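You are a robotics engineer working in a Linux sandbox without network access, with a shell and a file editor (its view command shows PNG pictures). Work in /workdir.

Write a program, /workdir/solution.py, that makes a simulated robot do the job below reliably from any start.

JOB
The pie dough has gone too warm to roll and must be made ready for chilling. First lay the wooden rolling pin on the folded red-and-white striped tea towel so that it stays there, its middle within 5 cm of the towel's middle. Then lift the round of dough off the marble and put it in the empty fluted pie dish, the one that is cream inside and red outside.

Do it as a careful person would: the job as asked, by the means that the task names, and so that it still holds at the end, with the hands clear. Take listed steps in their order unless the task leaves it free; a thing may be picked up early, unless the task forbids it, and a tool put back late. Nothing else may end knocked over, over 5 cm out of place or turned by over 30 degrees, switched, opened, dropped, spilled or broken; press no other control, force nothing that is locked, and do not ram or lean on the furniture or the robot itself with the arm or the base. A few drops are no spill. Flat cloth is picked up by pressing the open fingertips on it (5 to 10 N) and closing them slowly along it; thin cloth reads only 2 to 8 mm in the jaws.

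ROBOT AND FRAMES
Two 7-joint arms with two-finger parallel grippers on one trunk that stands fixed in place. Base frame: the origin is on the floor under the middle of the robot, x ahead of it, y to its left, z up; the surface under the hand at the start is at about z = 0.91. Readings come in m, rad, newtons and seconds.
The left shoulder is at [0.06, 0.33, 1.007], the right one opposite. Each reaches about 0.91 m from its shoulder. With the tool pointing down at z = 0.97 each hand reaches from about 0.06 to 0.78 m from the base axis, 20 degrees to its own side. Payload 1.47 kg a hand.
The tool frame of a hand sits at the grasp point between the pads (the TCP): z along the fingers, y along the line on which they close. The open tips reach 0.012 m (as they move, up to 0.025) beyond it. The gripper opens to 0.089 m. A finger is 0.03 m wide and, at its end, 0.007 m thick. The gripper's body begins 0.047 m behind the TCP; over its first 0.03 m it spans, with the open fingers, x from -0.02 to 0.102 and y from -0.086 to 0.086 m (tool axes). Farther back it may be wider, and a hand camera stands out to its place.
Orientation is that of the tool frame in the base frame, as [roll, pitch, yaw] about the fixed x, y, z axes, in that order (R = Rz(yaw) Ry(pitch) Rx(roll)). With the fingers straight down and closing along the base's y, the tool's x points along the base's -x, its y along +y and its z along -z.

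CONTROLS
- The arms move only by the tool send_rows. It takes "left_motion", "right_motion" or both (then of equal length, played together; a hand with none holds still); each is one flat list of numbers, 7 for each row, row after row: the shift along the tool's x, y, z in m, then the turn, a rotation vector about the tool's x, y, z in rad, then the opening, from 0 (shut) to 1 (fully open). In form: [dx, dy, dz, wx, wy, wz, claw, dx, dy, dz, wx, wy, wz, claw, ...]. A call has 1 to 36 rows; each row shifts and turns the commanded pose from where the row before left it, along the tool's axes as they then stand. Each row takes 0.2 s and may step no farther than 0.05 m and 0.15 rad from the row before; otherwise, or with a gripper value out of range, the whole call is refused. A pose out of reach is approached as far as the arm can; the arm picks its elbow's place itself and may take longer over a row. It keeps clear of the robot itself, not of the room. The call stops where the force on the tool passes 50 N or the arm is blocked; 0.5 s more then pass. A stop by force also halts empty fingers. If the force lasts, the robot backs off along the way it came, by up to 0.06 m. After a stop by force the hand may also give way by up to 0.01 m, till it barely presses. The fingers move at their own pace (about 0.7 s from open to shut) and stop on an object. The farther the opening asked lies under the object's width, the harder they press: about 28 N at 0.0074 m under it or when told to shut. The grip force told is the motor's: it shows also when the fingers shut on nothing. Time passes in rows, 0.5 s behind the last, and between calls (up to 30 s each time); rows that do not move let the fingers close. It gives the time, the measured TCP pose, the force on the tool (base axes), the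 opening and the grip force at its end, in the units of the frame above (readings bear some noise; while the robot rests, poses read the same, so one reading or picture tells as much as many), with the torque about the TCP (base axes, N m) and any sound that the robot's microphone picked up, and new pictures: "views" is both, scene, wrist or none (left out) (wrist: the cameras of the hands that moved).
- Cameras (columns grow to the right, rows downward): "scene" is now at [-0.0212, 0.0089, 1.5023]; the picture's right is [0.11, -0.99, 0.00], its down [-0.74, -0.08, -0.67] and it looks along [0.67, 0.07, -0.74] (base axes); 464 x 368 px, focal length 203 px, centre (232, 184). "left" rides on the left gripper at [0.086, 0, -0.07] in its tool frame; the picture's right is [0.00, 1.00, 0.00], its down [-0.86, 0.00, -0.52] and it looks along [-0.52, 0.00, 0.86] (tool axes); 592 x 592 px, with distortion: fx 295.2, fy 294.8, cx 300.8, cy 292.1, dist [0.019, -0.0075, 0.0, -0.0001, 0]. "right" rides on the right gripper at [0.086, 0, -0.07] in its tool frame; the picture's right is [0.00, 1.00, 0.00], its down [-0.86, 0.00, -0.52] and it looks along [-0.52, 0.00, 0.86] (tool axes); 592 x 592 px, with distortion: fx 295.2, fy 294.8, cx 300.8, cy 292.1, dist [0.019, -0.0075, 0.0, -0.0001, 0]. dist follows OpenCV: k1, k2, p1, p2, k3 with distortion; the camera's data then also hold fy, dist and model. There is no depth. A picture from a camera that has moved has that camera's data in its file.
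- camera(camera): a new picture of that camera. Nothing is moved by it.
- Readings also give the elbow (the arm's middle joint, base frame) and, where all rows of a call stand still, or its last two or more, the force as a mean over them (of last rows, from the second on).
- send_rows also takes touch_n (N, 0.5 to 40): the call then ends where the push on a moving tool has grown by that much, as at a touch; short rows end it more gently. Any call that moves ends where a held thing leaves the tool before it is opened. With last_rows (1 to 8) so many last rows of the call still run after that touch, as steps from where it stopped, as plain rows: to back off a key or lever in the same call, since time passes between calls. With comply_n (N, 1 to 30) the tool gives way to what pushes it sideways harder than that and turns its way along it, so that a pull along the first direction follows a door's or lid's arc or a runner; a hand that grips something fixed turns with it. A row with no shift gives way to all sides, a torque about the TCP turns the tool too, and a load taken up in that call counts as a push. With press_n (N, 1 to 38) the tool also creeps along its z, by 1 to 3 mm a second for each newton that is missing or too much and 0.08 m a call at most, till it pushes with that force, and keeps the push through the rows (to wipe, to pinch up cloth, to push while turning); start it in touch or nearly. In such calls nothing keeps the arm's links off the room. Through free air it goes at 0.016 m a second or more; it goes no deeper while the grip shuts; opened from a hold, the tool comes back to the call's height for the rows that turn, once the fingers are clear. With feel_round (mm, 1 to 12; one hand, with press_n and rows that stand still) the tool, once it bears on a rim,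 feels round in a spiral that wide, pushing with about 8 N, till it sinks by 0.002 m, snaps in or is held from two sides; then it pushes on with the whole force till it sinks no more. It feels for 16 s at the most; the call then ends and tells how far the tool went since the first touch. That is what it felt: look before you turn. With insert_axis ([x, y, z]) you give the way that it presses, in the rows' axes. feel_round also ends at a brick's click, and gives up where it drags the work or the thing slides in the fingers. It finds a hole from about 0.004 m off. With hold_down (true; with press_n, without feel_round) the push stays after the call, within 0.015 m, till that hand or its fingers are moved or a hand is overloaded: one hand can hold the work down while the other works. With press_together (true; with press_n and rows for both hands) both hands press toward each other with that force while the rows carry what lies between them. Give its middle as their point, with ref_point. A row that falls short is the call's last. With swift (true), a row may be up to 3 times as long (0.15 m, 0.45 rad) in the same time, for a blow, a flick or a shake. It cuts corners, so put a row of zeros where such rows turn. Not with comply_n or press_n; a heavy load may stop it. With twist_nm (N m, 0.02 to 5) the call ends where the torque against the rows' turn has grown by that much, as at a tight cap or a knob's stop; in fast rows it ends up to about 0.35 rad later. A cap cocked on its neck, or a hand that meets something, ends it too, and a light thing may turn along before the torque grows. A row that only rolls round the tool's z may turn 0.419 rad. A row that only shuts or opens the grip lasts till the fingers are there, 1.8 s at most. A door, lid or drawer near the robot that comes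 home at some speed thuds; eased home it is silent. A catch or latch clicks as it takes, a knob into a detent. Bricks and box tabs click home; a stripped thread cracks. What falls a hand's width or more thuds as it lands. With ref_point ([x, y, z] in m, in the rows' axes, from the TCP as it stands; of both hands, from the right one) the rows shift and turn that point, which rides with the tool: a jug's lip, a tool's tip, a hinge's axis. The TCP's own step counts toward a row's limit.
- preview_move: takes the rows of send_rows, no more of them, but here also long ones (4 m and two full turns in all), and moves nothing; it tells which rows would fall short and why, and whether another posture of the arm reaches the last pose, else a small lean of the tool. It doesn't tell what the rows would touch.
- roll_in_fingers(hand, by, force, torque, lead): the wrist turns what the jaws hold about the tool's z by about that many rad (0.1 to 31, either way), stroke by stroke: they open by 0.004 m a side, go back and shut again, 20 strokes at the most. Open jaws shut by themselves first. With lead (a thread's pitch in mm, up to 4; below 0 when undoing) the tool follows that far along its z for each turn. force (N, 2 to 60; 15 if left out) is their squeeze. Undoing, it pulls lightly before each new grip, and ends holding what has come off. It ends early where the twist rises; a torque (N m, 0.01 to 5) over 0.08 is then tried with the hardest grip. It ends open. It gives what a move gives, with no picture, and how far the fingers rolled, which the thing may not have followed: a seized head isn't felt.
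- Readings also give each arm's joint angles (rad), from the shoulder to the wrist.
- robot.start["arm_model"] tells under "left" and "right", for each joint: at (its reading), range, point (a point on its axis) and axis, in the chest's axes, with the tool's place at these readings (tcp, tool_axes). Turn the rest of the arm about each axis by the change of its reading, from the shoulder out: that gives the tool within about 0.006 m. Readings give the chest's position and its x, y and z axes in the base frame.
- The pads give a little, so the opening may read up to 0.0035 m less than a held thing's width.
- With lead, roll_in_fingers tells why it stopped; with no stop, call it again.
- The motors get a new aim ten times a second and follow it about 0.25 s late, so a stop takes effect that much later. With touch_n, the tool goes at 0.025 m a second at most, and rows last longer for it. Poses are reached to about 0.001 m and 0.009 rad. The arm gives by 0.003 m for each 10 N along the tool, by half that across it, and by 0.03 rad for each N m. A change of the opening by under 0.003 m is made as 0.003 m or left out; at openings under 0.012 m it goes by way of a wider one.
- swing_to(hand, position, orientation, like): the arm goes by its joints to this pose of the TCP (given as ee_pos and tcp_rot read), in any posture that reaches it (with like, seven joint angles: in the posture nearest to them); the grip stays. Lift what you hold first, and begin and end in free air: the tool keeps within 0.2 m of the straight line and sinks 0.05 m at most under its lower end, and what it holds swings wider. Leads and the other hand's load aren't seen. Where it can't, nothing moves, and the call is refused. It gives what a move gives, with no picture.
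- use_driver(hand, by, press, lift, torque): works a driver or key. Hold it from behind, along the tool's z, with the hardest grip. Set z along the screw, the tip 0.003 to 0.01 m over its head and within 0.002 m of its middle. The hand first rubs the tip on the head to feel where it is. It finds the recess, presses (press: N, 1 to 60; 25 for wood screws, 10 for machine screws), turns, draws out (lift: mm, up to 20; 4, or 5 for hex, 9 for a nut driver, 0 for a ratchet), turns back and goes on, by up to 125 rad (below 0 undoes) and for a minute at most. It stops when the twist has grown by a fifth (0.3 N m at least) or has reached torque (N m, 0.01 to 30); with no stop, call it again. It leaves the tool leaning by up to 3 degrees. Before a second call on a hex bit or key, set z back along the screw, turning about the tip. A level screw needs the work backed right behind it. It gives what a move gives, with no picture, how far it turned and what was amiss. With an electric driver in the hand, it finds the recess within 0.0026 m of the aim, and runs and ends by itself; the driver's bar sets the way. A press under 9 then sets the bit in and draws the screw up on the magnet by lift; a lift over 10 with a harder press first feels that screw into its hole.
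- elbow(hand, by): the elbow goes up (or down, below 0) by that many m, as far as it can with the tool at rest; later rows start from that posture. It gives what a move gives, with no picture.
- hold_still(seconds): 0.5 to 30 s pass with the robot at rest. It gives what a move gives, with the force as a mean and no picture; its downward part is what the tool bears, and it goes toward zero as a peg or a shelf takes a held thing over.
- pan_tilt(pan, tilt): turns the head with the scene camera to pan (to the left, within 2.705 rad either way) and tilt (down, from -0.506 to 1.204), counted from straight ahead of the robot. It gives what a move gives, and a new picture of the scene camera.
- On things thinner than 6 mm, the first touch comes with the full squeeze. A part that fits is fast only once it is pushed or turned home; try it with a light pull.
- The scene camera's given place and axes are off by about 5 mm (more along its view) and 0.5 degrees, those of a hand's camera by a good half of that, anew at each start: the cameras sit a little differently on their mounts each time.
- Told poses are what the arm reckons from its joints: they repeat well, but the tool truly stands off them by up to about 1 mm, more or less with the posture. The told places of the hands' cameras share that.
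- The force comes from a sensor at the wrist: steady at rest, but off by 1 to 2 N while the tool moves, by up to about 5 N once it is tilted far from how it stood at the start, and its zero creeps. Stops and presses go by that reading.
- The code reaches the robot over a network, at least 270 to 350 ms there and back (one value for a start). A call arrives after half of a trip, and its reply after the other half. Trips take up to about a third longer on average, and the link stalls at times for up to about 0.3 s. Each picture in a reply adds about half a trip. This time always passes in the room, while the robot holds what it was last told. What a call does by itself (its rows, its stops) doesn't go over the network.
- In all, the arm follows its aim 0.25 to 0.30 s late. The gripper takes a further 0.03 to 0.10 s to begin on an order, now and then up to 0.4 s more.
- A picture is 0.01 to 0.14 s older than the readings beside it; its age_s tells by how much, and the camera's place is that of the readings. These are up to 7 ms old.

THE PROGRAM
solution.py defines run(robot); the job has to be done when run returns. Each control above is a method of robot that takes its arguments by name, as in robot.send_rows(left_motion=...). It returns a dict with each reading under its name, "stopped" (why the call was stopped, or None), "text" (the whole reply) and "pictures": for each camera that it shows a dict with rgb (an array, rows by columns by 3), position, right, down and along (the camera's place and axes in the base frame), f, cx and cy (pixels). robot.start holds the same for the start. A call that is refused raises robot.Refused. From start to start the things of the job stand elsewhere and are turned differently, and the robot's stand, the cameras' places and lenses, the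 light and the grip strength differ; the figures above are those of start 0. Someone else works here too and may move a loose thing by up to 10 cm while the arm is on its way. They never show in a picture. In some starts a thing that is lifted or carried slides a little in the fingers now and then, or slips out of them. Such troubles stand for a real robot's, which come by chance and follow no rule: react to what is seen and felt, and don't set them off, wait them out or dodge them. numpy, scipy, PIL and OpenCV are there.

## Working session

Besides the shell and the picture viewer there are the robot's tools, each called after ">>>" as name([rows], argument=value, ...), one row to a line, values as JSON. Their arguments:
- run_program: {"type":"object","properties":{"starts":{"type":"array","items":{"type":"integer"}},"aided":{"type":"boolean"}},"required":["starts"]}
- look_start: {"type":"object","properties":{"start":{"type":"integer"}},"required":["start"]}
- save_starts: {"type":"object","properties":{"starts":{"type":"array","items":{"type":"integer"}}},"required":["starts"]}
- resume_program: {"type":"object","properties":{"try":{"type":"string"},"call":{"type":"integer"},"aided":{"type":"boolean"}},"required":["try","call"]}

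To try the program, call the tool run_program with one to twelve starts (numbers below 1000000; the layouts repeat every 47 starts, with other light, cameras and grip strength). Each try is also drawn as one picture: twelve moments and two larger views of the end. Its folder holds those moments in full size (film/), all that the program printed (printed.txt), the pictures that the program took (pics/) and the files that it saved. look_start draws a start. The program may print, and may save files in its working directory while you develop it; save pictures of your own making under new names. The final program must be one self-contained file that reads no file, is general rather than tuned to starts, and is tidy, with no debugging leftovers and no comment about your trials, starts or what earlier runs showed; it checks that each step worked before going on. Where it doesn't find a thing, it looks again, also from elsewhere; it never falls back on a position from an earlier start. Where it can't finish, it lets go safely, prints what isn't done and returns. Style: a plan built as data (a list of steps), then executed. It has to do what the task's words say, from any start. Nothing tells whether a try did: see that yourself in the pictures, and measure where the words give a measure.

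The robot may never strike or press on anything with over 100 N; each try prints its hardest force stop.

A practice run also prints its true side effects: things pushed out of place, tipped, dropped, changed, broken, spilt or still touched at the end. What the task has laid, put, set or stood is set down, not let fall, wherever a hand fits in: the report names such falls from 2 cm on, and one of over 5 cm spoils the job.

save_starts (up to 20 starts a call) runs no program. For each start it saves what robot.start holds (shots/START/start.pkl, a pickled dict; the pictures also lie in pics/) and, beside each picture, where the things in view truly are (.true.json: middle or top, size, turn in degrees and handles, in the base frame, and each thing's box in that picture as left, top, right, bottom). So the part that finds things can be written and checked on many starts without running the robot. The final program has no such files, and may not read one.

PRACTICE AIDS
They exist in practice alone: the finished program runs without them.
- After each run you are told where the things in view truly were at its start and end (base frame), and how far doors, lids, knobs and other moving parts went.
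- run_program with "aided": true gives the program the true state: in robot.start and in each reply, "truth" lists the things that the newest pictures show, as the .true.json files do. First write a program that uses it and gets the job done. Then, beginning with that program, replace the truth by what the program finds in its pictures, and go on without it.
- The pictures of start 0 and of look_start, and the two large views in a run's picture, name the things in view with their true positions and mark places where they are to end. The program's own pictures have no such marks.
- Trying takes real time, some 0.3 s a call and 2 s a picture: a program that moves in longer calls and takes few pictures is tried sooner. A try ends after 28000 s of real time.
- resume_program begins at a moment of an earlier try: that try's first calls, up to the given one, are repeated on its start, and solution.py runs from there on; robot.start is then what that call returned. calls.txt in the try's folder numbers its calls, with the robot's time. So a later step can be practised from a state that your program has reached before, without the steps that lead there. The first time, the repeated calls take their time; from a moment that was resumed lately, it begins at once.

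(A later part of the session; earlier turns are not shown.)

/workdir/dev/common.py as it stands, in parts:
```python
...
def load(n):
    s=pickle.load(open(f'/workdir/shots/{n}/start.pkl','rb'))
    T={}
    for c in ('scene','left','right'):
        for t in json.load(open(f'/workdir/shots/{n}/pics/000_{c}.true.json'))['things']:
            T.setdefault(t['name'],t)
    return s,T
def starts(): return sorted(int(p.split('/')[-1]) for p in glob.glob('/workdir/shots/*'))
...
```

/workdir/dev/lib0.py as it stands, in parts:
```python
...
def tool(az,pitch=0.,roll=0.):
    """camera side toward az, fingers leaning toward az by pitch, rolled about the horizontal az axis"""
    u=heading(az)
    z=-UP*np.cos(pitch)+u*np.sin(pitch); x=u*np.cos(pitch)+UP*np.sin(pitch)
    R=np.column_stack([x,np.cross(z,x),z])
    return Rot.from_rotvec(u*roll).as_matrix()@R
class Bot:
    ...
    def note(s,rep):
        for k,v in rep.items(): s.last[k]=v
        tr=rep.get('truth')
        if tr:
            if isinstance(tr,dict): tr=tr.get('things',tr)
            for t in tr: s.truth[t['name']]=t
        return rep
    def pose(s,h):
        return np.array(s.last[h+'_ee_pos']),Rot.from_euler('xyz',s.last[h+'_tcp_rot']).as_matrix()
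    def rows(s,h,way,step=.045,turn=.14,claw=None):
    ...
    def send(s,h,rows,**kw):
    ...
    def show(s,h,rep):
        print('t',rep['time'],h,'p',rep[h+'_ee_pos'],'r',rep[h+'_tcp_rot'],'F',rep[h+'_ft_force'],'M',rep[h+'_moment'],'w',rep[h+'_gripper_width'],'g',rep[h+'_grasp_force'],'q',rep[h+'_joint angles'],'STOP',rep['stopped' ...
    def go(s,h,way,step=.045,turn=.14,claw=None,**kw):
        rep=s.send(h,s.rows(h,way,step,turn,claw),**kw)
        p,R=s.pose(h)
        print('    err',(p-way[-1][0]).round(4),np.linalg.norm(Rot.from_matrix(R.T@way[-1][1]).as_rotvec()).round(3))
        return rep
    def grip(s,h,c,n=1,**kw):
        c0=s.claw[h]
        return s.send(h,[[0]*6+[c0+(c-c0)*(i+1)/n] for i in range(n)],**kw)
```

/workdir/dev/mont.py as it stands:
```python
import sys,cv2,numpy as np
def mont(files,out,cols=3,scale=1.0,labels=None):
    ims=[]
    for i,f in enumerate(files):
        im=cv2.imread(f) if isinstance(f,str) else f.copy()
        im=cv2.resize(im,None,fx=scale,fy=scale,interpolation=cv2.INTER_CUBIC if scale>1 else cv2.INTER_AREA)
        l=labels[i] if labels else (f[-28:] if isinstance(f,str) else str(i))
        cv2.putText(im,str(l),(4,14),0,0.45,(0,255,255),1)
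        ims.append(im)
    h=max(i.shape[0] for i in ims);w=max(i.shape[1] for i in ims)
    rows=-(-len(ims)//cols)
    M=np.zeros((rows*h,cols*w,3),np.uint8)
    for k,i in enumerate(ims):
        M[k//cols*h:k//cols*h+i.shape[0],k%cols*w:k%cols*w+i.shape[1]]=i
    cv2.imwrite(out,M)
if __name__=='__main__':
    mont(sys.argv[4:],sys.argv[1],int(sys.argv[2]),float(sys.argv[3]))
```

View /workdir/runs/003_start15/film.png

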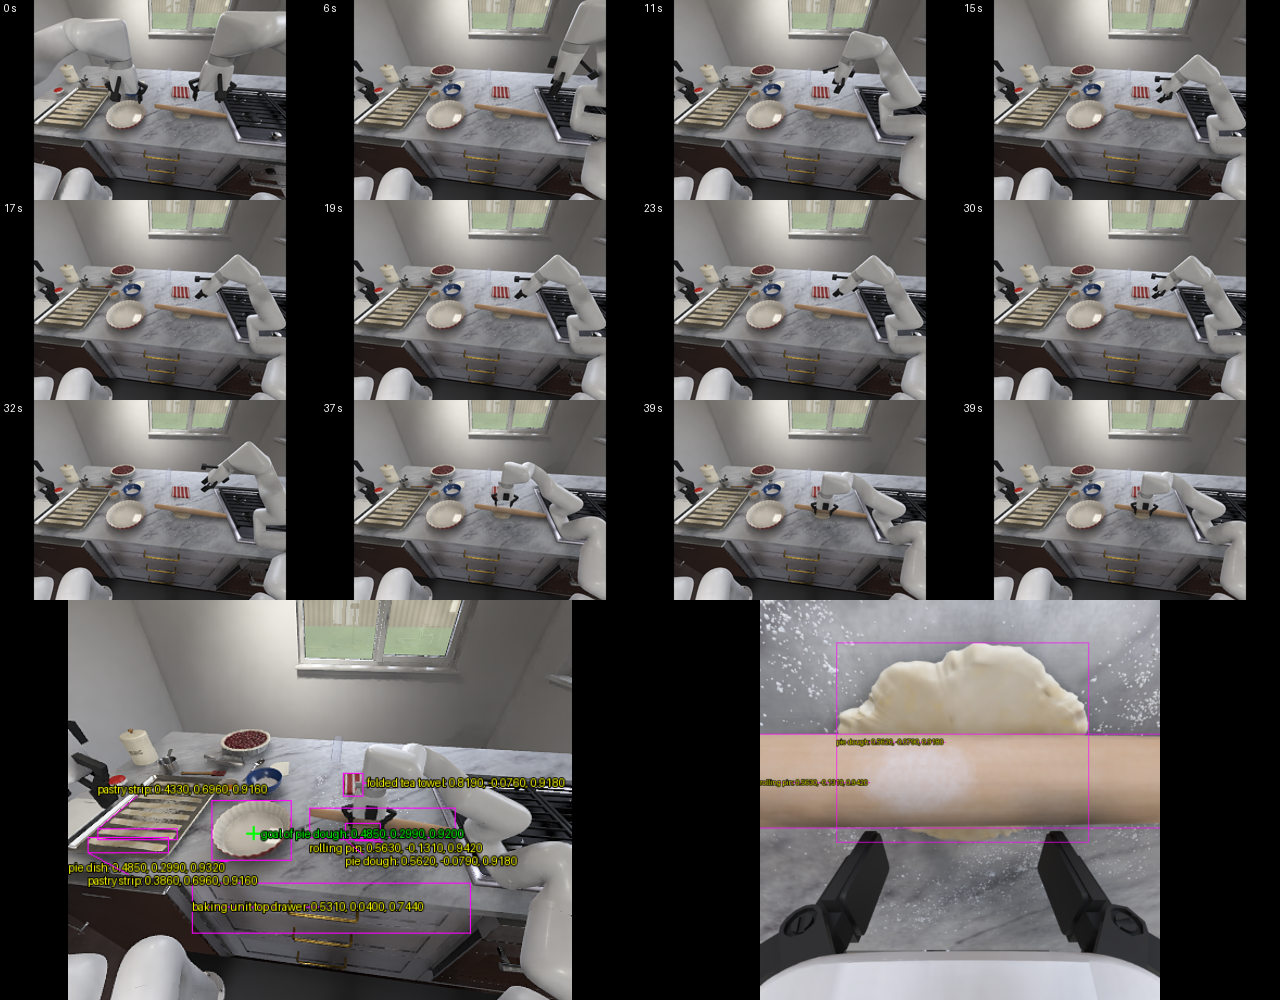

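```bash
cd /workdir && cat > dev/t2.py <<'E'
import sys;sys.path.insert(0,'dev')
from common import *
np.set_printoptions(precision=2,suppress=True,linewidth=200)
for n in starts():
    s,T=load(n)
    print(n,np.array(s['left_joint angles']),np.array(s['left_elbow']),np.array(s['right_joint angles']),np.array(s['right_elbow']),np.array(s['left_tcp_rot'])[2],np.array(s['right_tcp_rot'])[2])
from scipy.spatial.transform import Rotation as Rot
# zero pose
for n in (0,15):
  s,T=load(n)
  for h in ('left','right'):
    m=s['arm_model'][h];P=np.array(m['point']);A=np.array(m['axis']);t=np.array(m['tcp']);R=np.array(m['tool_axes']).T
    for i in range(7):
        Q=Rot.from_rotvec(A[i]/np.linalg.norm(A[i])*(0-m['at'][i])).as_matrix();o=P[i].copy()
        P[i:]=(P[i:]-o)@Q.T+o;A[i:]=A[i:]@Q.T;t=Q@(t-o)+o;R=Q@R
    np.set_printoptions(precision=4)
    print(h,np.c_[P,A],t,R,sep='\n')
E
python3 dev/t2.py
```

```text
0 [ 0.82 -0.34 -0.07  1.48 -0.03  2.01 -2.4 ] [0.03 0.37 1.3 ] [-1.09 -0.71  0.51  1.73  0.36  2.04  2.62] [ 0.01 -0.18  1.26] 3.14 -3.142
1 [ 0.66  0.28  0.16  0.73 -0.05  2.13 -2.36] [0.16 0.24 1.27] [ 1.13 -0.71 -0.37  1.73 -0.27  2.07 -2.43] [ 0.01 -0.48  1.26] 3.14 -3.14
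2 [ 0.73 -0.17 -0.09  1.46 -0.02  1.85 -2.52] [0.07 0.33 1.3 ] [ 0.74 -0.31 -0.01  1.49 -0.    1.96 -2.4 ] [ 0.03 -0.36  1.3 ] 3.141 -3.142
3 [ 0.99 -0.23 -0.33  1.47 -0.08  1.89 -2.49] [0.07 0.35 1.3 ] [ 1.11 -0.37 -0.41  1.71 -0.15  1.78 -2.44] [ 0.05 -0.4   1.3 ] -3.142 3.14
4 [ 0.69 -0.18  0.07  1.32  0.02  2.   -2.37] [0.06 0.33 1.31] [ 1.15 -0.47 -0.43  1.72 -0.2   1.86 -2.44] [ 0.04 -0.42  1.29] 3.141 -3.142
5 [ 0.7  -0.13  0.15  1.47  0.02  1.8  -2.29] [0.06 0.32 1.3 ] [ 1.24 -0.48 -0.47  1.55 -0.23  2.01 -2.43] [ 0.05 -0.42  1.29] 3.141 3.141
6 [ 0.71 -0.29  0.02  1.47  0.01  1.97 -2.4 ] [0.03 0.35 1.3 ] [ 1.09 -0.26 -0.4   1.48 -0.11  1.9  -2.48] [ 0.06 -0.36  1.3 ] -3.138 -3.142
7 [ 0.88 -0.3  -0.25  1.61 -0.07  1.82 -2.52] [0.05 0.37 1.3 ] [-0.74 -0.2   0.01  1.66  0.    1.68  2.41] [ 0.05 -0.33  1.31] -3.141 3.142
8 [ 0.79 -0.21 -0.13  1.62 -0.03  1.73 -2.49] [0.06 0.34 1.3 ] [ 1.19 -0.45 -0.46  1.72 -0.2   1.83 -2.42] [ 0.05 -0.42  1.29] -3.14 3.142
10 [ 0.57 -0.13  0.06  1.42  0.01  1.86 -2.52] [0.07 0.32 1.3 ] [ 1.17 -0.63 -0.4   1.67 -0.27  2.05 -2.43] [ 0.03 -0.46  1.27] 3.14 -3.14
11 [ 1.02 -0.65 -0.36  1.96 -0.22  1.79 -2.47] [0.   0.46 1.27] [-0.64 -0.21  0.02  1.68  0.01  1.67  2.53] [ 0.05 -0.32  1.3 ] 3.141 3.141
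12 [ 0.7  -0.18 -0.05  1.58 -0.01  1.74 -2.49] [0.06 0.33 1.3 ] [ 1.16 -0.55 -0.42  1.72 -0.23  1.92 -2.43] [ 0.04 -0.44  1.28] -3.142 3.142
13 [ 1.23 -0.47 -0.47  1.61 -0.23  1.96 -2.42] [0.05 0.42 1.29] [ 1.14 -0.47 -0.43  1.85 -0.19  1.72 -2.42] [ 0.04 -0.42  1.29] 3.141 3.142
14 [ 1.17 -0.54 -0.43  1.75 -0.23  1.88 -2.42] [0.04 0.44 1.28] [ 1.14 -0.34 -0.43  1.6  -0.14  1.84 -2.45] [ 0.06 -0.39  1.3 ] -3.14 3.14
15 [ 1.27 -0.54 -0.5   1.77 -0.26  1.84 -2.38] [0.05 0.44 1.28] [ 1.03 -0.29 -0.36  1.58 -0.1   1.83 -2.48] [ 0.06 -0.37  1.3 ] 3.14 3.14
16 [ 0.84 -0.23 -0.23  1.42 -0.05  1.95 -2.54] [0.06 0.35 1.3 ] [ 0.7  -0.17  0.07  1.31  0.01  2.   -2.36] [ 0.06 -0.33  1.3 ] 3.141 3.141
17 [ 0.71 -0.17 -0.08  1.45 -0.01  1.86 -2.52] [0.06 0.33 1.3 ] [ 1.28 -0.49 -0.5   1.65 -0.24  1.93 -2.39] [ 0.06 -0.43  1.29] 3.142 3.14
18 [ 1.15 -0.45 -0.43  1.83 -0.19  1.72 -2.42] [0.04 0.42 1.29] [ 1.17 -0.59 -0.44  1.84 -0.25  1.84 -2.41] [ 0.03 -0.45  1.28] 3.141 -3.141
19 [ 1.07 -0.29 -0.37  1.69 -0.11  1.73 -2.44] [0.06 0.37 1.3 ] [ 1.2  -0.64 -0.45  1.9  -0.27  1.82 -2.38] [ 0.03 -0.47  1.27] -3.138 -3.142
20 [ 1.07 -0.41 -0.39  1.61 -0.16  1.9  -2.48] [0.04 0.4  1.29] [ 0.7  -0.23  0.05  1.38  0.01  2.   -2.39] [ 0.04 -0.34  1.3 ] -3.142 3.14
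21 [ 0.66 -0.17  0.    1.62  0.    1.7  -2.48] [0.06 0.33 1.3 ] [-0.93 -0.2  -0.06  1.67 -0.01  1.68  2.16] [ 0.05 -0.32  1.31] 3.141 3.138
22 [ 0.59  0.03  0.11  1.18 -0.    1.94 -2.44] [0.11 0.29 1.3 ] [ 1.29 -0.51 -0.5   1.64 -0.25  1.94 -2.39] [ 0.06 -0.43  1.29] 3.14 3.14
23 [ 1.15 -0.31 -0.44  1.57 -0.14  1.86 -2.45] [0.06 0.38 1.3 ] [ 1.28 -0.4  -0.52  1.56 -0.2   1.92 -2.41] [ 0.06 -0.41  1.29] -3.141 3.14
24 [ 0.65 -0.14 -0.01  1.45 -0.    1.83 -2.51] [0.07 0.32 1.3 ] [-0.82 -0.16 -0.01  1.54 -0.    1.77  2.3 ] [ 0.06 -0.33  1.3 ] 3.142 -3.136
25 [ 1.55 -0.43 -0.67  1.49 -0.28  1.98 -2.33] [0.09 0.41 1.29] [ 1.47 -0.52 -0.92  1.46 -0.45  1.98 -2.71] [ 0.09 -0.45  1.28] -3.142 3.141
26 [ 0.61 -0.13  0.04  1.5   0.01  1.77 -2.48] [0.07 0.32 1.3 ] [ 1.31 -0.57 -0.5   1.7  -0.28  1.94 -2.37] [ 0.05 -0.45  1.28] 3.141 3.141
27 [ 1.1  -0.36 -0.4   1.77 -0.14  1.7  -2.43] [0.05 0.39 1.3 ] [ 0.8  -0.21 -0.15  1.59 -0.03  1.76 -2.5 ] [ 0.06 -0.34  1.3 ] -3.141 -3.141
28 [ 1.05 -0.29 -0.38  1.45 -0.11  1.95 -2.5 ] [0.06 0.37 1.3 ] [ 1.11 -0.38 -0.41  1.74 -0.15  1.76 -2.44] [ 0.05 -0.4   1.3 ] 3.138 3.141
29 [ 0.65 -0.22  0.1   1.42  0.02  1.94 -2.38] [0.05 0.33 1.3 ] [ 1.22 -0.52 -0.46  1.67 -0.24  1.93 -2.41] [ 0.05 -0.44  1.28] -3.141 3.14
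left
[[ 0.06    0.33    0.      0.      0.     -1.    ]
 [ 0.06    0.33    0.      0.0001  1.     -0.    ]
 [ 0.06    0.33    0.293   0.      0.     -1.    ]
 [ 0.1125  0.33    0.293  -0.      1.     -0.    ]
 [ 0.035   0.33    0.6355  0.      0.     -1.    ]
 [ 0.035   0.33    0.6355 -0.0001  1.      0.    ]
 [-0.041   0.33    0.7325  0.0001  0.0001 -1.    ]]
[-0.041   0.3299  0.8823]
[[-1.     -0.     -0.0001]
 [ 0.     -1.     -0.0001]
 [-0.0001 -0.0001  1.    ]]
right
[[ 0.06   -0.33    0.      0.      0.      1.    ]
 [ 0.06   -0.33    0.      0.0001  1.     -0.    ]
 [ 0.06   -0.33    0.293  -0.      0.      1.    ]
 [ 0.1124 -0.33    0.293   0.0001  1.     -0.    ]
 [ 0.0349 -0.33    0.6356 -0.0001  0.0001  1.    ]
 [ 0.0349 -0.33    0.6356  0.0001  1.     -0.    ]
 [-0.041  -0.3299  0.7326 -0.0002  0.      1.    ]]
[-0.0411 -0.3299  0.8824]
[[-1.     -0.0001 -0.0002]
 [ 0.0001 -1.      0.    ]
 [-0.0002 -0.      1.    ]]
left
[[ 0.06    0.33    0.      0.      0.     -1.    ]
 [ 0.06    0.33    0.     -0.0001  1.      0.    ]
 [ 0.06    0.33    0.293  -0.     -0.     -1.    ]
 [ 0.1125  0.33    0.293   0.0001  1.     -0.    ]
 [ 0.0349  0.33    0.6355  0.0001 -0.     -1.    ]
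 [ 0.0349  0.33    0.6355  0.0001  1.     -0.0001]
 [-0.0411  0.33    0.7325  0.0001 -0.     -1.    ]]
[-0.041   0.3301  0.8823]
[[-1.     -0.0001 -0.0001]
 [ 0.0001 -1.      0.    ]
 [-0.0001  0.      1.    ]]
right
[[ 0.06   -0.33    0.      0.      0.      1.    ]
 [ 0.06   -0.33    0.      0.      1.      0.    ]
 [ 0.06   -0.33    0.293  -0.0001  0.      1.    ]
 [ 0.1124 -0.33    0.293  -0.0001  1.     -0.    ]
 [ 0.0349 -0.33    0.6356  0.     -0.      1.    ]
 [ 0.0349 -0.33    0.6356 -0.      1.     -0.    ]
 [-0.0411 -0.33    0.7326 -0.      0.0001  1.    ]]
[-0.0411 -0.33    0.8824]
[[-1.      0.     -0.    ]
 [-0.     -1.      0.0001]
 [-0.      0.0001  1.    ]]
```

```bash
cd /workdir && cat >> dev/lib0.py <<'E'
class Arm:
    def __init__(s,start,h):
        m=start['arm_model'][h]
        s.at=np.array(m['at']);s.rng=np.array(m['range']);s.P=np.array(m['point'])+np.array(start['chest position'])
        s.A=np.array(m['axis']);s.A/=np.linalg.norm(s.A,axis=1)[:,None]
        s.t=np.array(m['tcp'])+np.array(start['chest position']);s.R=np.array(m['tool_axes']).T
        s.sign=s.A[0,2]
    def fk(s,q):
        Q=np.eye(3);o=np.zeros(3);P=[];A=[]
        for Qi,p,a in zip(Rot.from_rotvec(s.A*(q-s.at)[:,None]).as_matrix(),s.P,s.A):
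            P.append(Q@p+o);A.append(Q@a)
            o=o+Q@(p-Qi@p);Q=Q@Qi
        return Q@s.t+o,Q@s.R,np.array(P),np.array(A)
    def ik(s,p,R):
        d=p-s.P[0];az=np.arctan2(d[1],d[0]);al=np.arctan2(R[1,0],R[0,0])
        q=np.array([s.sign*az,.4,0,1.3,0,1.4,s.sign*((az-al+np.pi)%(2*np.pi)-np.pi)])
        for i in range(100):
            t,Q,P,A=s.fk(q)
            e=np.r_[p-t,.3*Rot.from_matrix(R@Q.T).as_rotvec()]
            if np.linalg.norm(e)<5e-4: return q
            J=np.r_[np.cross(A,t-P).T,.3*A.T];J[:,2]=0
            dq=J.T@np.linalg.solve(J@J.T+1e-4*np.eye(6),e)
            q=np.clip(q+dq*min(1,.3/np.abs(dq).max()),s.rng[:,0],s.rng[:,1]);q[3]=max(q[3],.42)
        return None
def swing(b,h,p,R):
    p=np.array(p,float)
    q=Arm(b.r.start if 'arm_model' in b.r.start else b.last,h).ik(p,R)
    print('swing like',q.round(2))
    rep=b.note(b.r.swing_to(hand=h,position=p.tolist(),orientation=Rot.from_matrix(R).as_euler('xyz').tolist(),like=q.tolist()))
    b.show(h,rep);return rep
E
sed -i "s/'q',rep\[h+'_joint angles'\],'STOP',rep\['stopped'\])/'q',rep[h+'_joint angles'],'e',rep[h+'_elbow'],'STOP',rep['stopped'])\n        if rep['stopped'] and 'blocked' in rep['stopped']: raise SystemExit/" dev/lib0.py
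cat dev/lib0.py > solution.py; cat >> solution.py <<'E'
def run(robot):
    b=Bot(robot);D=np.radians
    swing(b,'left',(0.3,0.55,1.25),tool(D(10)))
    pin=np.array(b.truth['rolling pin']['centre']);tw=np.array(b.truth['folded tea towel']['centre'])
    h='right'
    rep=swing(b,h,pin+[0,-.1,.22],tool(D(90),D(20)))
    print(rep['text'])
    b.note(robot.camera(camera='scene'));b.note(robot.camera(camera='right'))
    G=tool(D(89),D(36)+D(4))
    g=pin+[0,0,.009]
    b.go(h,[(g-G[:,2]*.08,G)],views='both')
    b.go(h,[(g,G)],step=.02,views='both')
    b.grip(h,0.,views='both')
    b.go(h,[(g+[0,0,.05],tool(D(89),D(36)))],step=.015,views='both')
    b.show(h,b.note(robot.hold_still(seconds=1)))
    print(b.truth['rolling pin'],b.truth['pie dough'])
    P=tool(D(45),D(36),D(0))
    t=tw+[-.01,-.0,0];t[2]=0.927+.0205+.009
    way=[(t+[0,0,.03],P)]
    print(robot.preview_move(right_motion=[float(v) for r in b.rows(h,way) for v in r])['text'])
    b.go(h,way,step=.03,turn=.1,views='both')
    b.show(h,b.note(robot.hold_still(seconds=1)))
    print(b.truth['rolling pin'])
    rep=b.go(h,[(t-[0,0,.01],P)],step=.004,touch_n=2.5,views='both')
    print(rep['text'])
    print(b.truth['rolling pin'])
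    b.grip(h,.75,n=5,views='both')
    print(b.truth['rolling pin'])
    p,R=b.pose(h)
    b.go(h,[(p-R[:,2]*.08,R)],step=.02,views='both')
    print(b.truth['rolling pin'])
    d=np.array(b.truth['pie dough']['centre'])
    b.go(h,[(d+[0,0,.2],tool(0))],claw=1.,views='both')
    b.go(h,[(d+[0,0,.08],tool(0))],views='both')
    b.go(h,[(d+[0,0,.04],tool(0))],views='both')
    print(b.truth['rolling pin'],b.truth['pie dough'])
E
```

```text
(no output)
```

>>> run_program(starts=[15], aided=true)

```text
start 15: the program ran to its end; ended at 36 s after 18 calls; force stops 0; side effects: none; picture: runs/004_start15/film.png
truly, at the start (base frame, m): rolling pin middle [0.564, -0.131, 0.942], turned -92.0 degrees; folded tea towel middle [0.819, -0.076, 0.918], turned 89.0 degrees; pie dough middle [0.562, -0.079, 0.918]; pie dish middle [0.485, 0.299, 0.932], turned -87.0 degrees
truly, at the end (base frame, m): rolling pin middle [0.808, -0.074, 0.947], turned -135.0 degrees; folded tea towel middle [0.815, -0.08, 0.918], turned 89.0 degrees; pie dough middle [0.562, -0.08, 0.918]; pie dish middle [0.485, 0.299, 0.932], turned -87.0 degrees; baking unit top drawer middle [0.531, 0.04, 0.744], slid to 0.0 (shut 0.0, open 0.42); pastry strip middle [0.386, 0.696, 0.916]; pastry strip middle [0.433, 0.696, 0.916]; pastry strip middle [0.477, 0.699, 0.916]; pastry strip middle [0.526, 0.696, 0.916]; flour bowl middle [0.73, 0.33, 0.944], turned -90.0 degrees; baking sheet middle [0.55, 0.698, 0.919], turned 0.0 degrees
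truly, parts that move: baking unit top drawer slides from 0 (shut) to 420 (open) mm: 0 at the start, 0 to 0 on the way, 0 at the end
, 0.05, 0.01]
right_gripper_width: 0.0412
right_grasp_force: 27.9
right_joint angles: [0.309, 0.815, -0.072, 1.072, 0.515, 0.749, -0.799]
right_elbow: [0.2989, -0.2579, 1.1702]
right joints allow a turn about the tool's z of: [4.014, -2.618]
chest position: [0.0002, 0.0001, 1.0068]
chest axes: [[1.0, 0.0, -0.0001], [0.0, 1.0, 0.0], [0.0001, 0.0, 1.0]]
head pan, tilt: [0.115, 0.7]
stopped in row 7 (right hand): the force on the tool changed by as much as was asked; the commanded pose now lies on the row's line, as far along as the tool got
{'name': 'rolling pin', 'centre': [0.809, -0.076, 0.956], 'size': [0.5, 0.041, 0.041], 'yaw': -135.0, 'tilt': 6, 'foot_top_z': [0.911, 1.001]}
t 27.0 right p [0.8091, -0.0767, 0.9688] r [3.138, -0.63, 0.784] F [-0.1, -0.1, 0.3] M [-0.02, 0.0, -0.01] w 0.0668 g 0.1 q [0.309, 0.813, -0.072, 1.075, 0.515, 0.749, -0.799] e [0.298, -0.2578, 1.1701] STOP None
{'name': 'rolling pin', 'centre': [0.808, -0.074, 0.947], 'size': [0.5, 0.041, 0.041], 'yaw': -135.0, 'tilt': 5, 'foot_top_z': [0.925, 0.97]}
t 29.4 right p [0.7751, -0.1098, 1.0336] r [3.138, -0.63, 0.784] F [0.0, -0.2, 0.3] M [0.0, 0.02, 0.01] w 0.0668 g 0.0 q [0.281, 0.593, -0.079, 1.255, 0.508, 0.801, -0.819] e [0.2601, -0.276, 1.2211] STOP None
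    err [-0.0004 -0.      0.0002] 0.0
{'name': 'rolling pin', 'centre': [0.808, -0.074, 0.947], 'size': [0.5, 0.041, 0.041], 'yaw': -135.0, 'tilt': 5, 'foot_top_z': [0.925, 0.97]}
t 32.1 right p [0.5616, -0.0806, 1.1172] r [-3.142, -0.005, 0.0] F [0.2, -0.3, 0.0] M [0.04, 0.02, -0.01] w 0.0888 g 0.0 q [0.665, 0.342, -0.278, 1.18, 0.091, 1.627, 0.408] e [0.184, -0.2509, 1.266] STOP None
    err [-0.0004 -0.0006 -0.0008] 0.005
t 33.9 right p [0.5621, -0.0793, 0.9998] r [-3.138, 0.004, 0.001] F [-0.1, -0.3, 0.3] M [0.03, -0.01, 0.0] w 0.0888 g 0.7 q [0.675, 0.304, -0.255, 1.569, 0.084, 1.281, 0.405] e [0.175, -0.255, 1.2711] STOP None
    err [0.0001 0.0007 0.0018] 0.005
t 35.4 right p [0.5619, -0.0807, 0.9566] r [3.136, 0.0, 0.002] F [0.3, -0.3, -0.1] M [0.05, 0.03, -0.01] w 0.0888 g 0.1 q [0.726, 0.326, -0.307, 1.669, 0.101, 1.166, 0.393] e [0.1761, -0.2481, 1.269] STOP None
    err [-0.0001 -0.0007 -0.0014] 0.006
{'name': 'rolling pin', 'centre': [0.808, -0.074, 0.947], 'size': [0.5, 0.041, 0.041], 'yaw': -135.0, 'tilt': 5, 'foot_top_z': [0.925, 0.97]} {'name': 'pie dough', 'centre': [0.562, -0.08, 0.918], 'corners': [[0.613, -0.112, 0.918], [0.589, -0.017, 0.915], [0.52, -0.035, 0.918], [0.525, -0.13, 0.915]], 'top_z': 0.928}
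```

```bash
cd /workdir && grep -E "^(t |swing|\{|    err|every|right hand)" runs/004_start15/printed.txt | cut -c1-330 | head -32; ls runs/004_start15/pics | grep png | tr '\n' ' '; cd runs/004_start15/pics; python3 /workdir/dev/mont.py /workdir/dev/m1.png 4 0.8 $(ls *_right.png | tail -n +2)
```

```text
swing like [-0.74 -0.32  0.    1.52 -0.    1.94 -0.57]
t 3.1 left p [0.2999, 0.5501, 1.2502] r [3.14, 0.004, 0.18] F [0.1, 0.0, 0.2] M [0.01, 0.0, 0.0] w 0.0888 g 0.1 q [-0.712, -0.316, -0.021, 1.52, -0.007, 1.943, -0.555] e [0.0279, 0.304, 1.302] STOP None
swing like [ 0.03  0.14  0.    1.36  0.35  1.63 -1.52]
t 5.5 right p [0.5646, -0.2317, 1.1619] r [-3.14, -0.352, 1.567] F [0.1, -0.3, -0.1] M [0.04, 0.01, 0.0] w 0.0888 g 0.0 q [0.089, 0.141, -0.075, 1.356, 0.363, 1.635, -1.527] e [0.153, -0.326, 1.2901] STOP None
t 8.3 right p [0.5624, -0.1818, 1.0115] r [3.141, -0.696, 1.554] F [-0.1, -0.5, 0.2] M [0.05, 0.0, -0.02] w 0.0888 g 0.1 q [0.065, 0.112, -0.051, 1.908, 0.759, 1.216, -1.848] e [0.1449, -0.3269, 1.292] STOP None
    err [-0.0007  0.0006 -0.0008] 0.002
t 10.2 right p [0.5641, -0.131, 0.9517] r [3.14, -0.696, 1.555] F [0.3, -0.8, 0.0] M [0.08, 0.04, 0.02] w 0.0888 g 0.1 q [0.129, 0.188, 0.01, 1.979, 0.829, 1.03, -1.881] e [0.1658, -0.3161, 1.285] STOP None
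    err [0.0001 0.     0.0007] 0.003
t 12.8 right p [0.5642, -0.1315, 0.9514] r [3.14, -0.693, 1.555] F [0.1, -0.5, 1.8] M [-0.02, 0.06, 0.03] w 0.0412 g 28.1 q [0.129, 0.188, 0.01, 1.979, 0.827, 1.028, -1.881] e [0.1658, -0.3161, 1.285] STOP None
t 14.8 right p [0.5642, -0.131, 1.0012] r [-3.135, -0.634, 1.555] F [0.4, 0.0, -4.0] M [-0.03, 0.04, 0.02] w 0.0412 g 27.8 q [0.141, 0.136, 0.007, 1.894, 0.707, 1.117, -1.731] e [0.1509, -0.317, 1.29] STOP None
    err [0.0002 0.     0.0002] 0.01
t 16.9 right p [0.5642, -0.1311, 1.001] r [-3.135, -0.634, 1.555] F [0.3, 0.0, -4.0] M [-0.03, 0.04, 0.02] w 0.0412 g 27.6 q [0.141, 0.136, 0.007, 1.894, 0.709, 1.117, -1.733] e [0.1509, -0.317, 1.29] STOP None
{'name': 'rolling pin', 'centre': [0.564, -0.131, 0.991], 'size': [0.5, 0.041, 0.041], 'yaw': -91.0, 'tilt': 0, 'foot_top_z': [0.969, 1.012]} {'name': 'pie dough', 'centre': [0.562, -0.08, 0.918], 'corners': [[0.613, -0.112, 0.918], [0.589, -0.017, 0.915], [0.52, -0.035, 0.918], [0.525, -0.13, 0.915]], 'top_z': 0.928}
every row is in reach
t 20.0 right p [0.8096, -0.0763, 0.9878] r [3.136, -0.626, 0.787] F [0.0, 0.4, -3.3] M [-0.19, 0.1, 0.0] w 0.0412 g 27.4 q [0.312, 0.81, -0.087, 1.03, 0.503, 0.799, -0.777] e [0.298, -0.2581, 1.171] STOP None
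    err [ 0.0006 -0.0003  0.0013] 0.005
t 22.1 right p [0.8094, -0.0765, 0.9877] r [3.14, -0.628, 0.783] F [0.5, 0.1, -3.8] M [-0.07, 0.12, 0.01] w 0.0412 g 27.0 q [0.311, 0.808, -0.086, 1.033, 0.504, 0.796, -0.777] e [0.297, -0.2581, 1.172] STOP None
{'name': 'rolling pin', 'centre': [0.809, -0.076, 0.973], 'size': [0.5, 0.041, 0.041], 'yaw': -135.0, 'tilt': 11, 'foot_top_z': [0.905, 1.04]}
t 24.4 right p [0.8093, -0.0757, 0.9687] r [3.14, -0.63, 0.784] F [0.2, -0.1, -3.5] M [-0.03, 0.05, 0.01] w 0.0412 g 27.9 q [0.309, 0.815, -0.072, 1.072, 0.515, 0.749, -0.799] e [0.2989, -0.2579, 1.1702] STOP stopped in row 7 (right hand): the force on the tool changed by as much as was asked; the commanded pose now lies on the 
    err [0.0003 0.0003 0.0222] 0.003
{'name': 'rolling pin', 'centre': [0.809, -0.076, 0.956], 'size': [0.5, 0.041, 0.041], 'yaw': -135.0, 'tilt': 6, 'foot_top_z': [0.911, 1.001]}
t 27.0 right p [0.8091, -0.0767, 0.9688] r [3.138, -0.63, 0.784] F [-0.1, -0.1, 0.3] M [-0.02, 0.0, -0.01] w 0.0668 g 0.1 q [0.309, 0.813, -0.072, 1.075, 0.515, 0.749, -0.799] e [0.298, -0.2578, 1.1701] STOP None
{'name': 'rolling pin', 'centre': [0.808, -0.074, 0.947], 'size': [0.5, 0.041, 0.041], 'yaw': -135.0, 'tilt': 5, 'foot_top_z': [0.925, 0.97]}
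t 29.4 right p [0.7751, -0.1098, 1.0336] r [3.138, -0.63, 0.784] F [0.0, -0.2, 0.3] M [0.0, 0.02, 0.01] w 0.0668 g 0.0 q [0.281, 0.593, -0.079, 1.255, 0.508, 0.801, -0.819] e [0.2601, -0.276, 1.2211] STOP None
    err [-0.0004 -0.      0.0002] 0.0
{'name': 'rolling pin', 'centre': [0.808, -0.074, 0.947], 'size': [0.5, 0.041, 0.041], 'yaw': -135.0, 'tilt': 5, 'foot_top_z': [0.925, 0.97]}
t 32.1 right p [0.5616, -0.0806, 1.1172] r [-3.142, -0.005, 0.0] F [0.2, -0.3, 0.0] M [0.04, 0.02, -0.01] w 0.0888 g 0.0 q [0.665, 0.342, -0.278, 1.18, 0.091, 1.627, 0.408] e [0.184, -0.2509, 1.266] STOP None
    err [-0.0004 -0.0006 -0.0008] 0.005
t 33.9 right p [0.5621, -0.0793, 0.9998] r [-3.138, 0.004, 0.001] F [-0.1, -0.3, 0.3] M [0.03, -0.01, 0.0] w 0.0888 g 0.7 q [0.675, 0.304, -0.255, 1.569, 0.084, 1.281, 0.405] e [0.175, -0.255, 1.2711] STOP None
    err [0.0001 0.0007 0.0018] 0.005
t 35.4 right p [0.5619, -0.0807, 0.9566] r [3.136, 0.0, 0.002] F [0.3, -0.3, -0.1] M [0.05, 0.03, -0.01] w 0.0888 g 0.1 q [0.726, 0.326, -0.307, 1.669, 0.101, 1.166, 0.393] e [0.1761, -0.2481, 1.269] STOP None
    err [-0.0001 -0.0007 -0.0014] 0.006
000_left.png 000_right.png 000_scene.png 004_scene.png 005_right.png 006_right.png 006_scene.png 007_right.png 007_scene.png 008_right.png 008_scene.png 009_right.png 009_scene.png 012_right.png 012_scene.png 014_right.png 014_scene.png 015_right.png 015_scene.png 016_right.png 016_scene.png 017_right.png 017_scene.png 018_right.png 018_scene.png 019_right.png 019_scene.png 
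```

View /workdir/dev/m1.png

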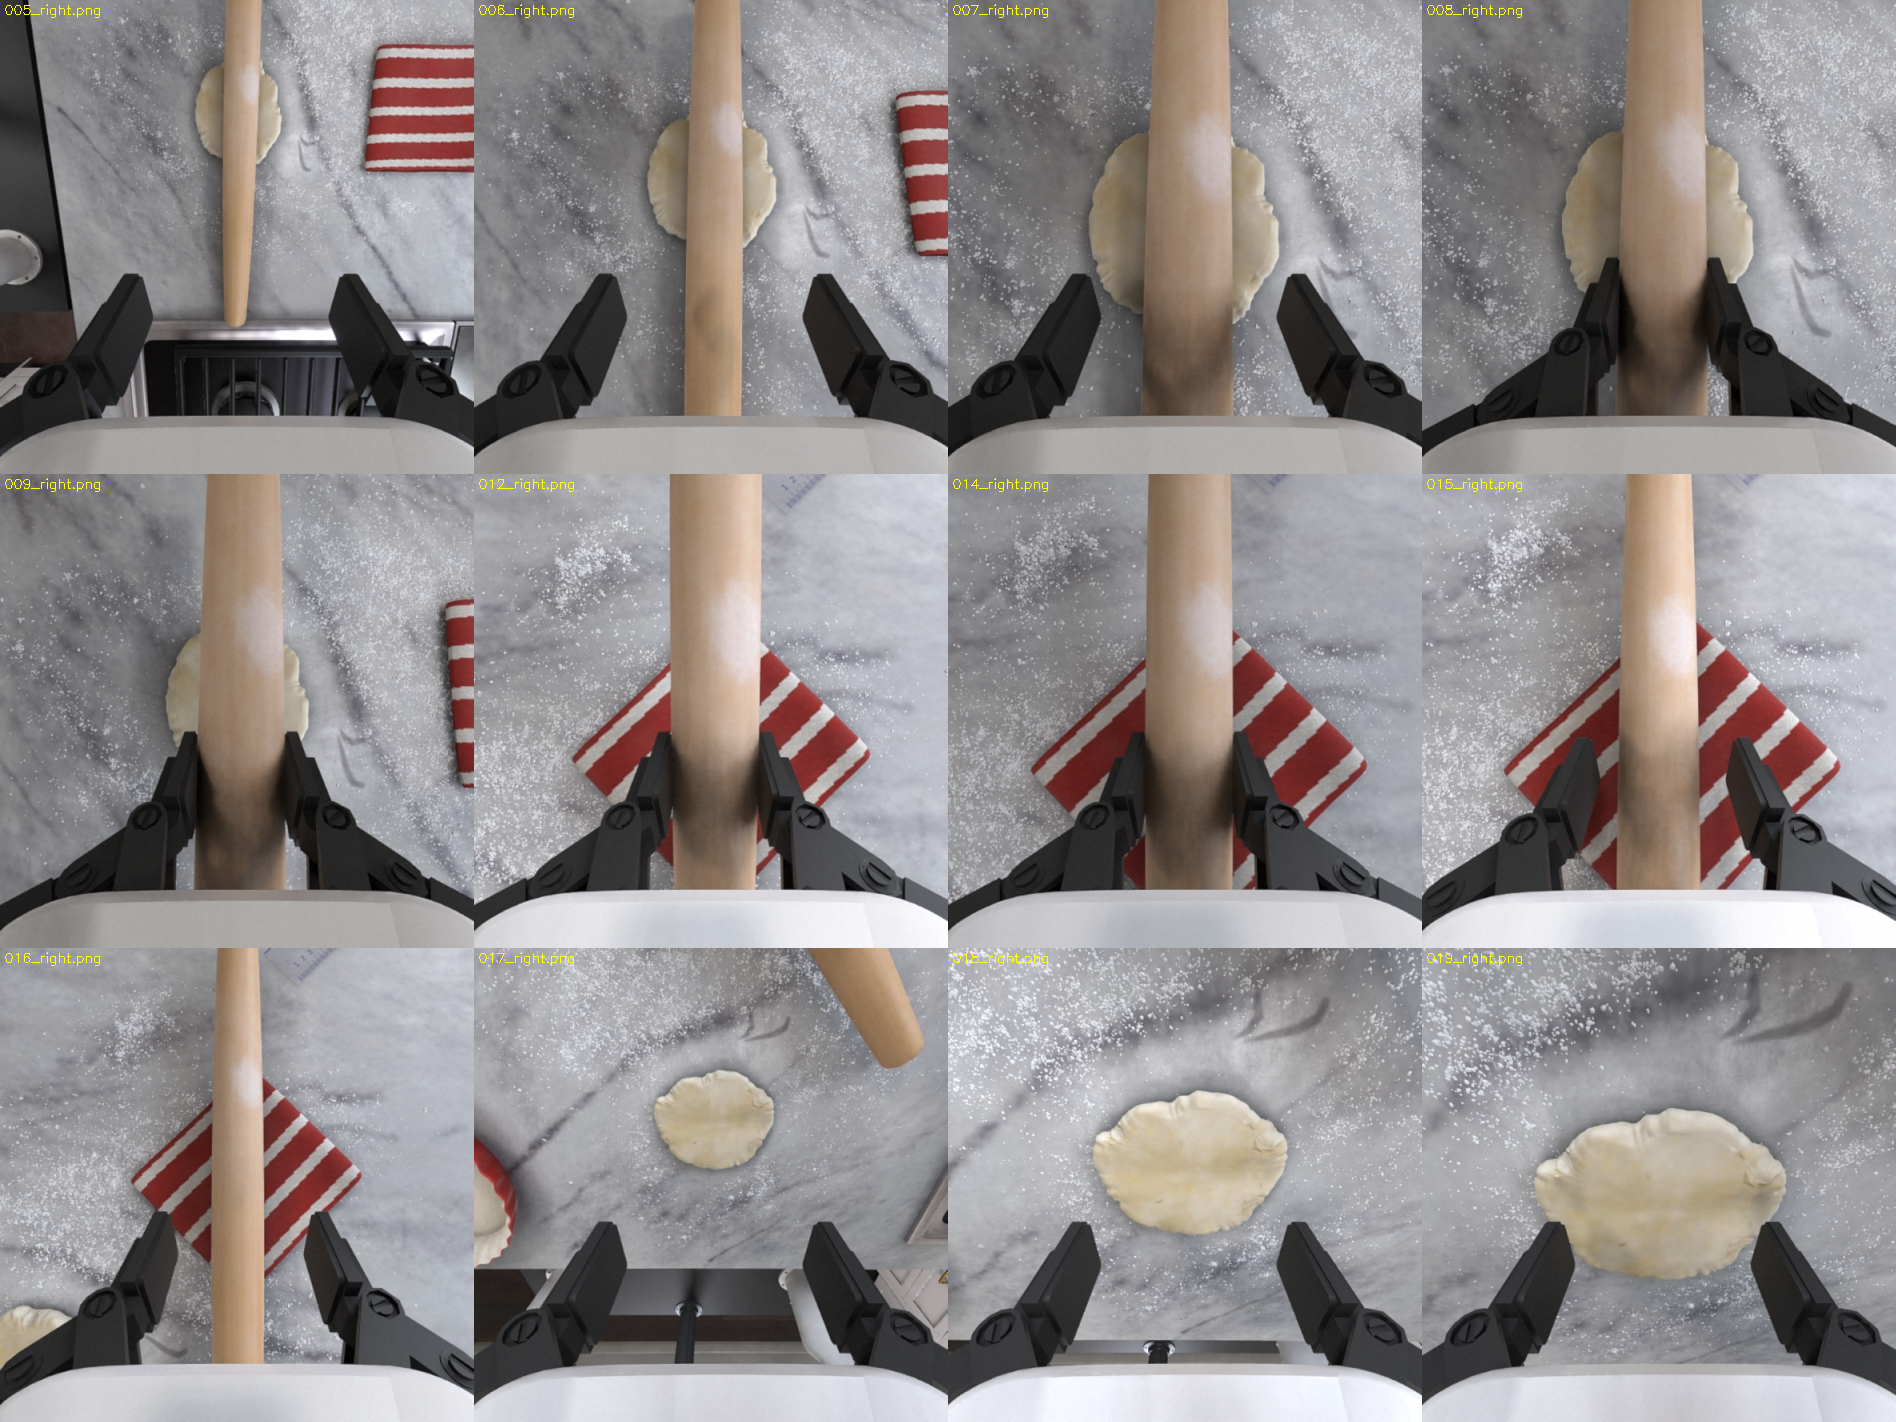

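```bash
cd /workdir && cat dev/lib0.py > solution.py; cat >> solution.py <<'E'
def run(robot):
    b=Bot(robot);D=np.radians;h='right'
    d=np.array([0.562,-0.08,0.918])
    b.go(h,[(d+[0,0,.035],tool(D(90)))],views='both')
    rep=b.go(h,[((d[0],d[1],.915),tool(D(90)))],step=.003,touch_n=2.,views='both')
    print(b.truth.get('pie dough'))
    rep=b.send(h,[[0]*6+[1.]]*10,press_n=5,views='both')
    print(b.truth.get('pie dough'))
    for c in (.85,.7,.55,.4):
        b.grip(h,c,n=4,press_n=5,views='both')
        print(b.truth.get('pie dough'))
    p,R=b.pose(h)
    b.go(h,[(p+[0,0,.05],R)],step=.01,views='both')
    print(b.truth.get('pie dough'))
    b.show(h,b.note(robot.hold_still(seconds=2)))
    b.note(robot.camera(camera='scene'))
    print(b.truth.get('pie dough'))
E
```

```text
(no output)
```

>>> resume_program(try="004_start15", call=18, aided=true)

```text
start 15: the program ran to its end; ended at 60 s after 10 calls; force stops 0; side effects: none; picture: runs/005_start15/film.png
truly, at the start (base frame, m): rolling pin middle [0.564, -0.131, 0.942], turned -92.0 degrees; folded tea towel middle [0.819, -0.076, 0.918], turned 89.0 degrees; pie dough middle [0.562, -0.079, 0.918]; pie dish middle [0.485, 0.299, 0.932], turned -87.0 degrees
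truly, at the end (base frame, m): rolling pin middle [0.808, -0.074, 0.947], turned -135.0 degrees; folded tea towel middle [0.815, -0.08, 0.918], turned 89.0 degrees; pie dough middle [0.562, -0.079, 0.919]; pie dish middle [0.485, 0.299, 0.932], turned -87.0 degrees; baking unit top drawer middle [0.531, 0.04, 0.744], slid to 0.0 (shut 0.0, open 0.42); pastry strip middle [0.386, 0.696, 0.916]; pastry strip middle [0.433, 0.696, 0.916]; pastry strip middle [0.477, 0.699, 0.916]; pastry strip middle [0.526, 0.696, 0.916]; flour bowl middle [0.73, 0.33, 0.944], turned -90.0 degrees; baking sheet middle [0.55, 0.698, 0.919], turned 0.0 degrees
truly, parts that move: baking unit top drawer slides from 0 (shut) to 420 (open) mm: 0 at the start, 0 to 0 on the way, 0 at the end; baking unit middle drawer slides from 0 (shut) to 420 (open) mm: 0 at the start, 0 to 0 on the way, 0 at the end
16]], 'top_z': 0.928}
t 47.0 right p [0.5629, -0.0795, 0.9355] r [3.135, -0.005, 1.569] F [-0.3, -0.3, 6.5] M [0.03, 0.05, 0.0] w 0.0772 g 3.8 q [0.529, 0.326, -0.079, 1.716, 0.031, 1.091, -1.127] e [0.186, -0.261, 1.2681] STOP None
{'name': 'pie dough', 'centre': [0.562, -0.08, 0.918], 'corners': [[0.622, -0.079, 0.918], [0.546, -0.016, 0.918], [0.501, -0.087, 0.915], [0.587, -0.145, 0.916]], 'top_z': 0.928}
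t 49.2 right p [0.5631, -0.0794, 0.938] r [3.14, -0.007, 1.57] F [-0.5, -0.1, 6.6] M [0.03, 0.04, 0.0] w 0.0636 g 4.3 q [0.527, 0.328, -0.077, 1.705, 0.033, 1.105, -1.133] e [0.1872, -0.261, 1.2669] STOP None
{'name': 'pie dough', 'centre': [0.562, -0.079, 0.918], 'corners': [[0.61, -0.046, 0.919], [0.546, -0.014, 0.918], [0.515, -0.12, 0.918], [0.588, -0.147, 0.916]], 'top_z': 0.93}
t 52.0 right p [0.5633, -0.0793, 0.9402] r [3.14, -0.009, 1.574] F [-0.3, 0.1, 5.9] M [0.01, 0.03, -0.01] w 0.0497 g 4.2 q [0.525, 0.326, -0.077, 1.702, 0.035, 1.11, -1.136] e [0.1861, -0.2609, 1.2679] STOP None
{'name': 'pie dough', 'centre': [0.563, -0.079, 0.918], 'corners': [[0.607, -0.04, 0.915], [0.546, -0.012, 0.918], [0.515, -0.12, 0.918], [0.588, -0.148, 0.916]], 'top_z': 0.933}
t 54.1 right p [0.5631, -0.0794, 0.9414] r [3.135, -0.007, 1.576] F [0.0, 0.2, 6.0] M [0.01, 0.01, 0.0] w 0.0364 g 4.0 q [0.527, 0.321, -0.077, 1.705, 0.03, 1.107, -1.134] e [0.1849, -0.262, 1.2679] STOP None
{'name': 'pie dough', 'centre': [0.563, -0.079, 0.919], 'corners': [[0.601, -0.136, 0.915], [0.592, -0.011, 0.921], [0.521, -0.032, 0.918], [0.536, -0.143, 0.915]], 'top_z': 0.935}
t 56.4 right p [0.5626, -0.0796, 0.9806] r [-3.142, -0.005, 1.576] F [0.2, -0.5, 0.2] M [0.07, 0.01, -0.01] w 0.0348 g 0.0 q [0.522, 0.3, -0.072, 1.621, 0.028, 1.218, -1.133] e [0.1801, -0.2651, 1.272] STOP stopped in row 6 (right hand): the held thing left the tool; the commanded pose is now the measured one
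    err [-0.0005 -0.0002 -0.0108] 0.007
{'name': 'pie dough', 'centre': [0.562, -0.079, 0.919], 'corners': [[0.601, -0.135, 0.915], [0.591, -0.01, 0.915], [0.52, -0.031, 0.917], [0.536, -0.143, 0.915]], 'top_z': 0.935}
t 59.5 right p [0.5626, -0.0797, 0.9808] r [-3.14, -0.005, 1.576] F [0.2, -0.4, -0.1] M [0.05, 0.02, 0.0] w 0.0348 g 0.1 q [0.522, 0.3, -0.072, 1.618, 0.028, 1.222, -1.133] e [0.1809, -0.2649, 1.271] STOP None
{'name': 'pie dough', 'centre': [0.562, -0.079, 0.919], 'corners': [[0.601, -0.135, 0.915], [0.591, -0.01, 0.915], [0.52, -0.031, 0.917], [0.536, -0.143, 0.915]], 'top_z': 0.935}
```

```bash
cd /workdir && cut -c1-260 runs/005_start15/printed.txt | head -8; cd runs/005_start15/pics; ls | grep png | tr '\n' ' '; python3 /workdir/dev/mont.py /workdir/dev/m1.png 4 0.7 $(ls *_right.png | tail -n 8)
```

```text
t 39.0 right p [0.5623, -0.0792, 0.9536] r [-3.142, -0.005, 1.567] F [0.4, 0.4, -0.1] M [-0.06, 0.05, -0.01] w 0.0888 g 0.2 q [0.534, 0.314, -0.084, 1.677, 0.033, 1.147, -1.127] e [0.1829, -0.262, 1.269] STOP None
    err [0.0003 0.0008 0.0006] 0.006
t 41.7 right p [0.5622, -0.0799, 0.9376] r [-3.142, -0.004, 1.567] F [0.0, -0.4, 0.3] M [0.03, 0.02, 0.0] w 0.0888 g 0.2 q [0.531, 0.328, -0.08, 1.707, 0.033, 1.107, -1.129] e [0.186, -0.261, 1.268] STOP stopped in row 8 (right hand): the force on the tool cha
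    err [0.0002 0.0001 0.0226] 0.006
{'name': 'pie dough', 'centre': [0.562, -0.08, 0.918], 'corners': [[0.613, -0.112, 0.918], [0.589, -0.017, 0.915], [0.514, -0.046, 0.917], [0.538, -0.137, 0.915]], 'top_z': 0.928}
t 44.9 right p [0.5627, -0.0796, 0.933] r [3.138, -0.005, 1.569] F [-0.5, -0.4, 4.3] M [0.01, 0.03, 0.01] w 0.0888 g 0.0 q [0.529, 0.33, -0.079, 1.716, 0.033, 1.091, -1.129] e [0.1871, -0.2611, 1.267] STOP None
{'name': 'pie dough', 'centre': [0.562, -0.08, 0.918], 'corners': [[0.622, -0.08, 0.918], [0.546, -0.017, 0.918], [0.501, -0.087, 0.914], [0.587, -0.145, 0.916]], 'top_z': 0.928}
t 47.0 right p [0.5629, -0.0795, 0.9355] r [3.135, -0.005, 1.569] F [-0.3, -0.3, 6.5] M [0.03, 0.05, 0.0] w 0.0772 g 3.8 q [0.529, 0.326, -0.079, 1.716, 0.031, 1.091, -1.127] e [0.186, -0.261, 1.2681] STOP None
024_right.png 024_scene.png 025_right.png 025_scene.png 026_right.png 026_scene.png 027_right.png 027_scene.png 028_right.png 028_scene.png 029_right.png 029_scene.png 030_right.png 030_scene.png 031_right.png 031_scene.png 032_right.png 032_scene.png 034_scene.png 
```

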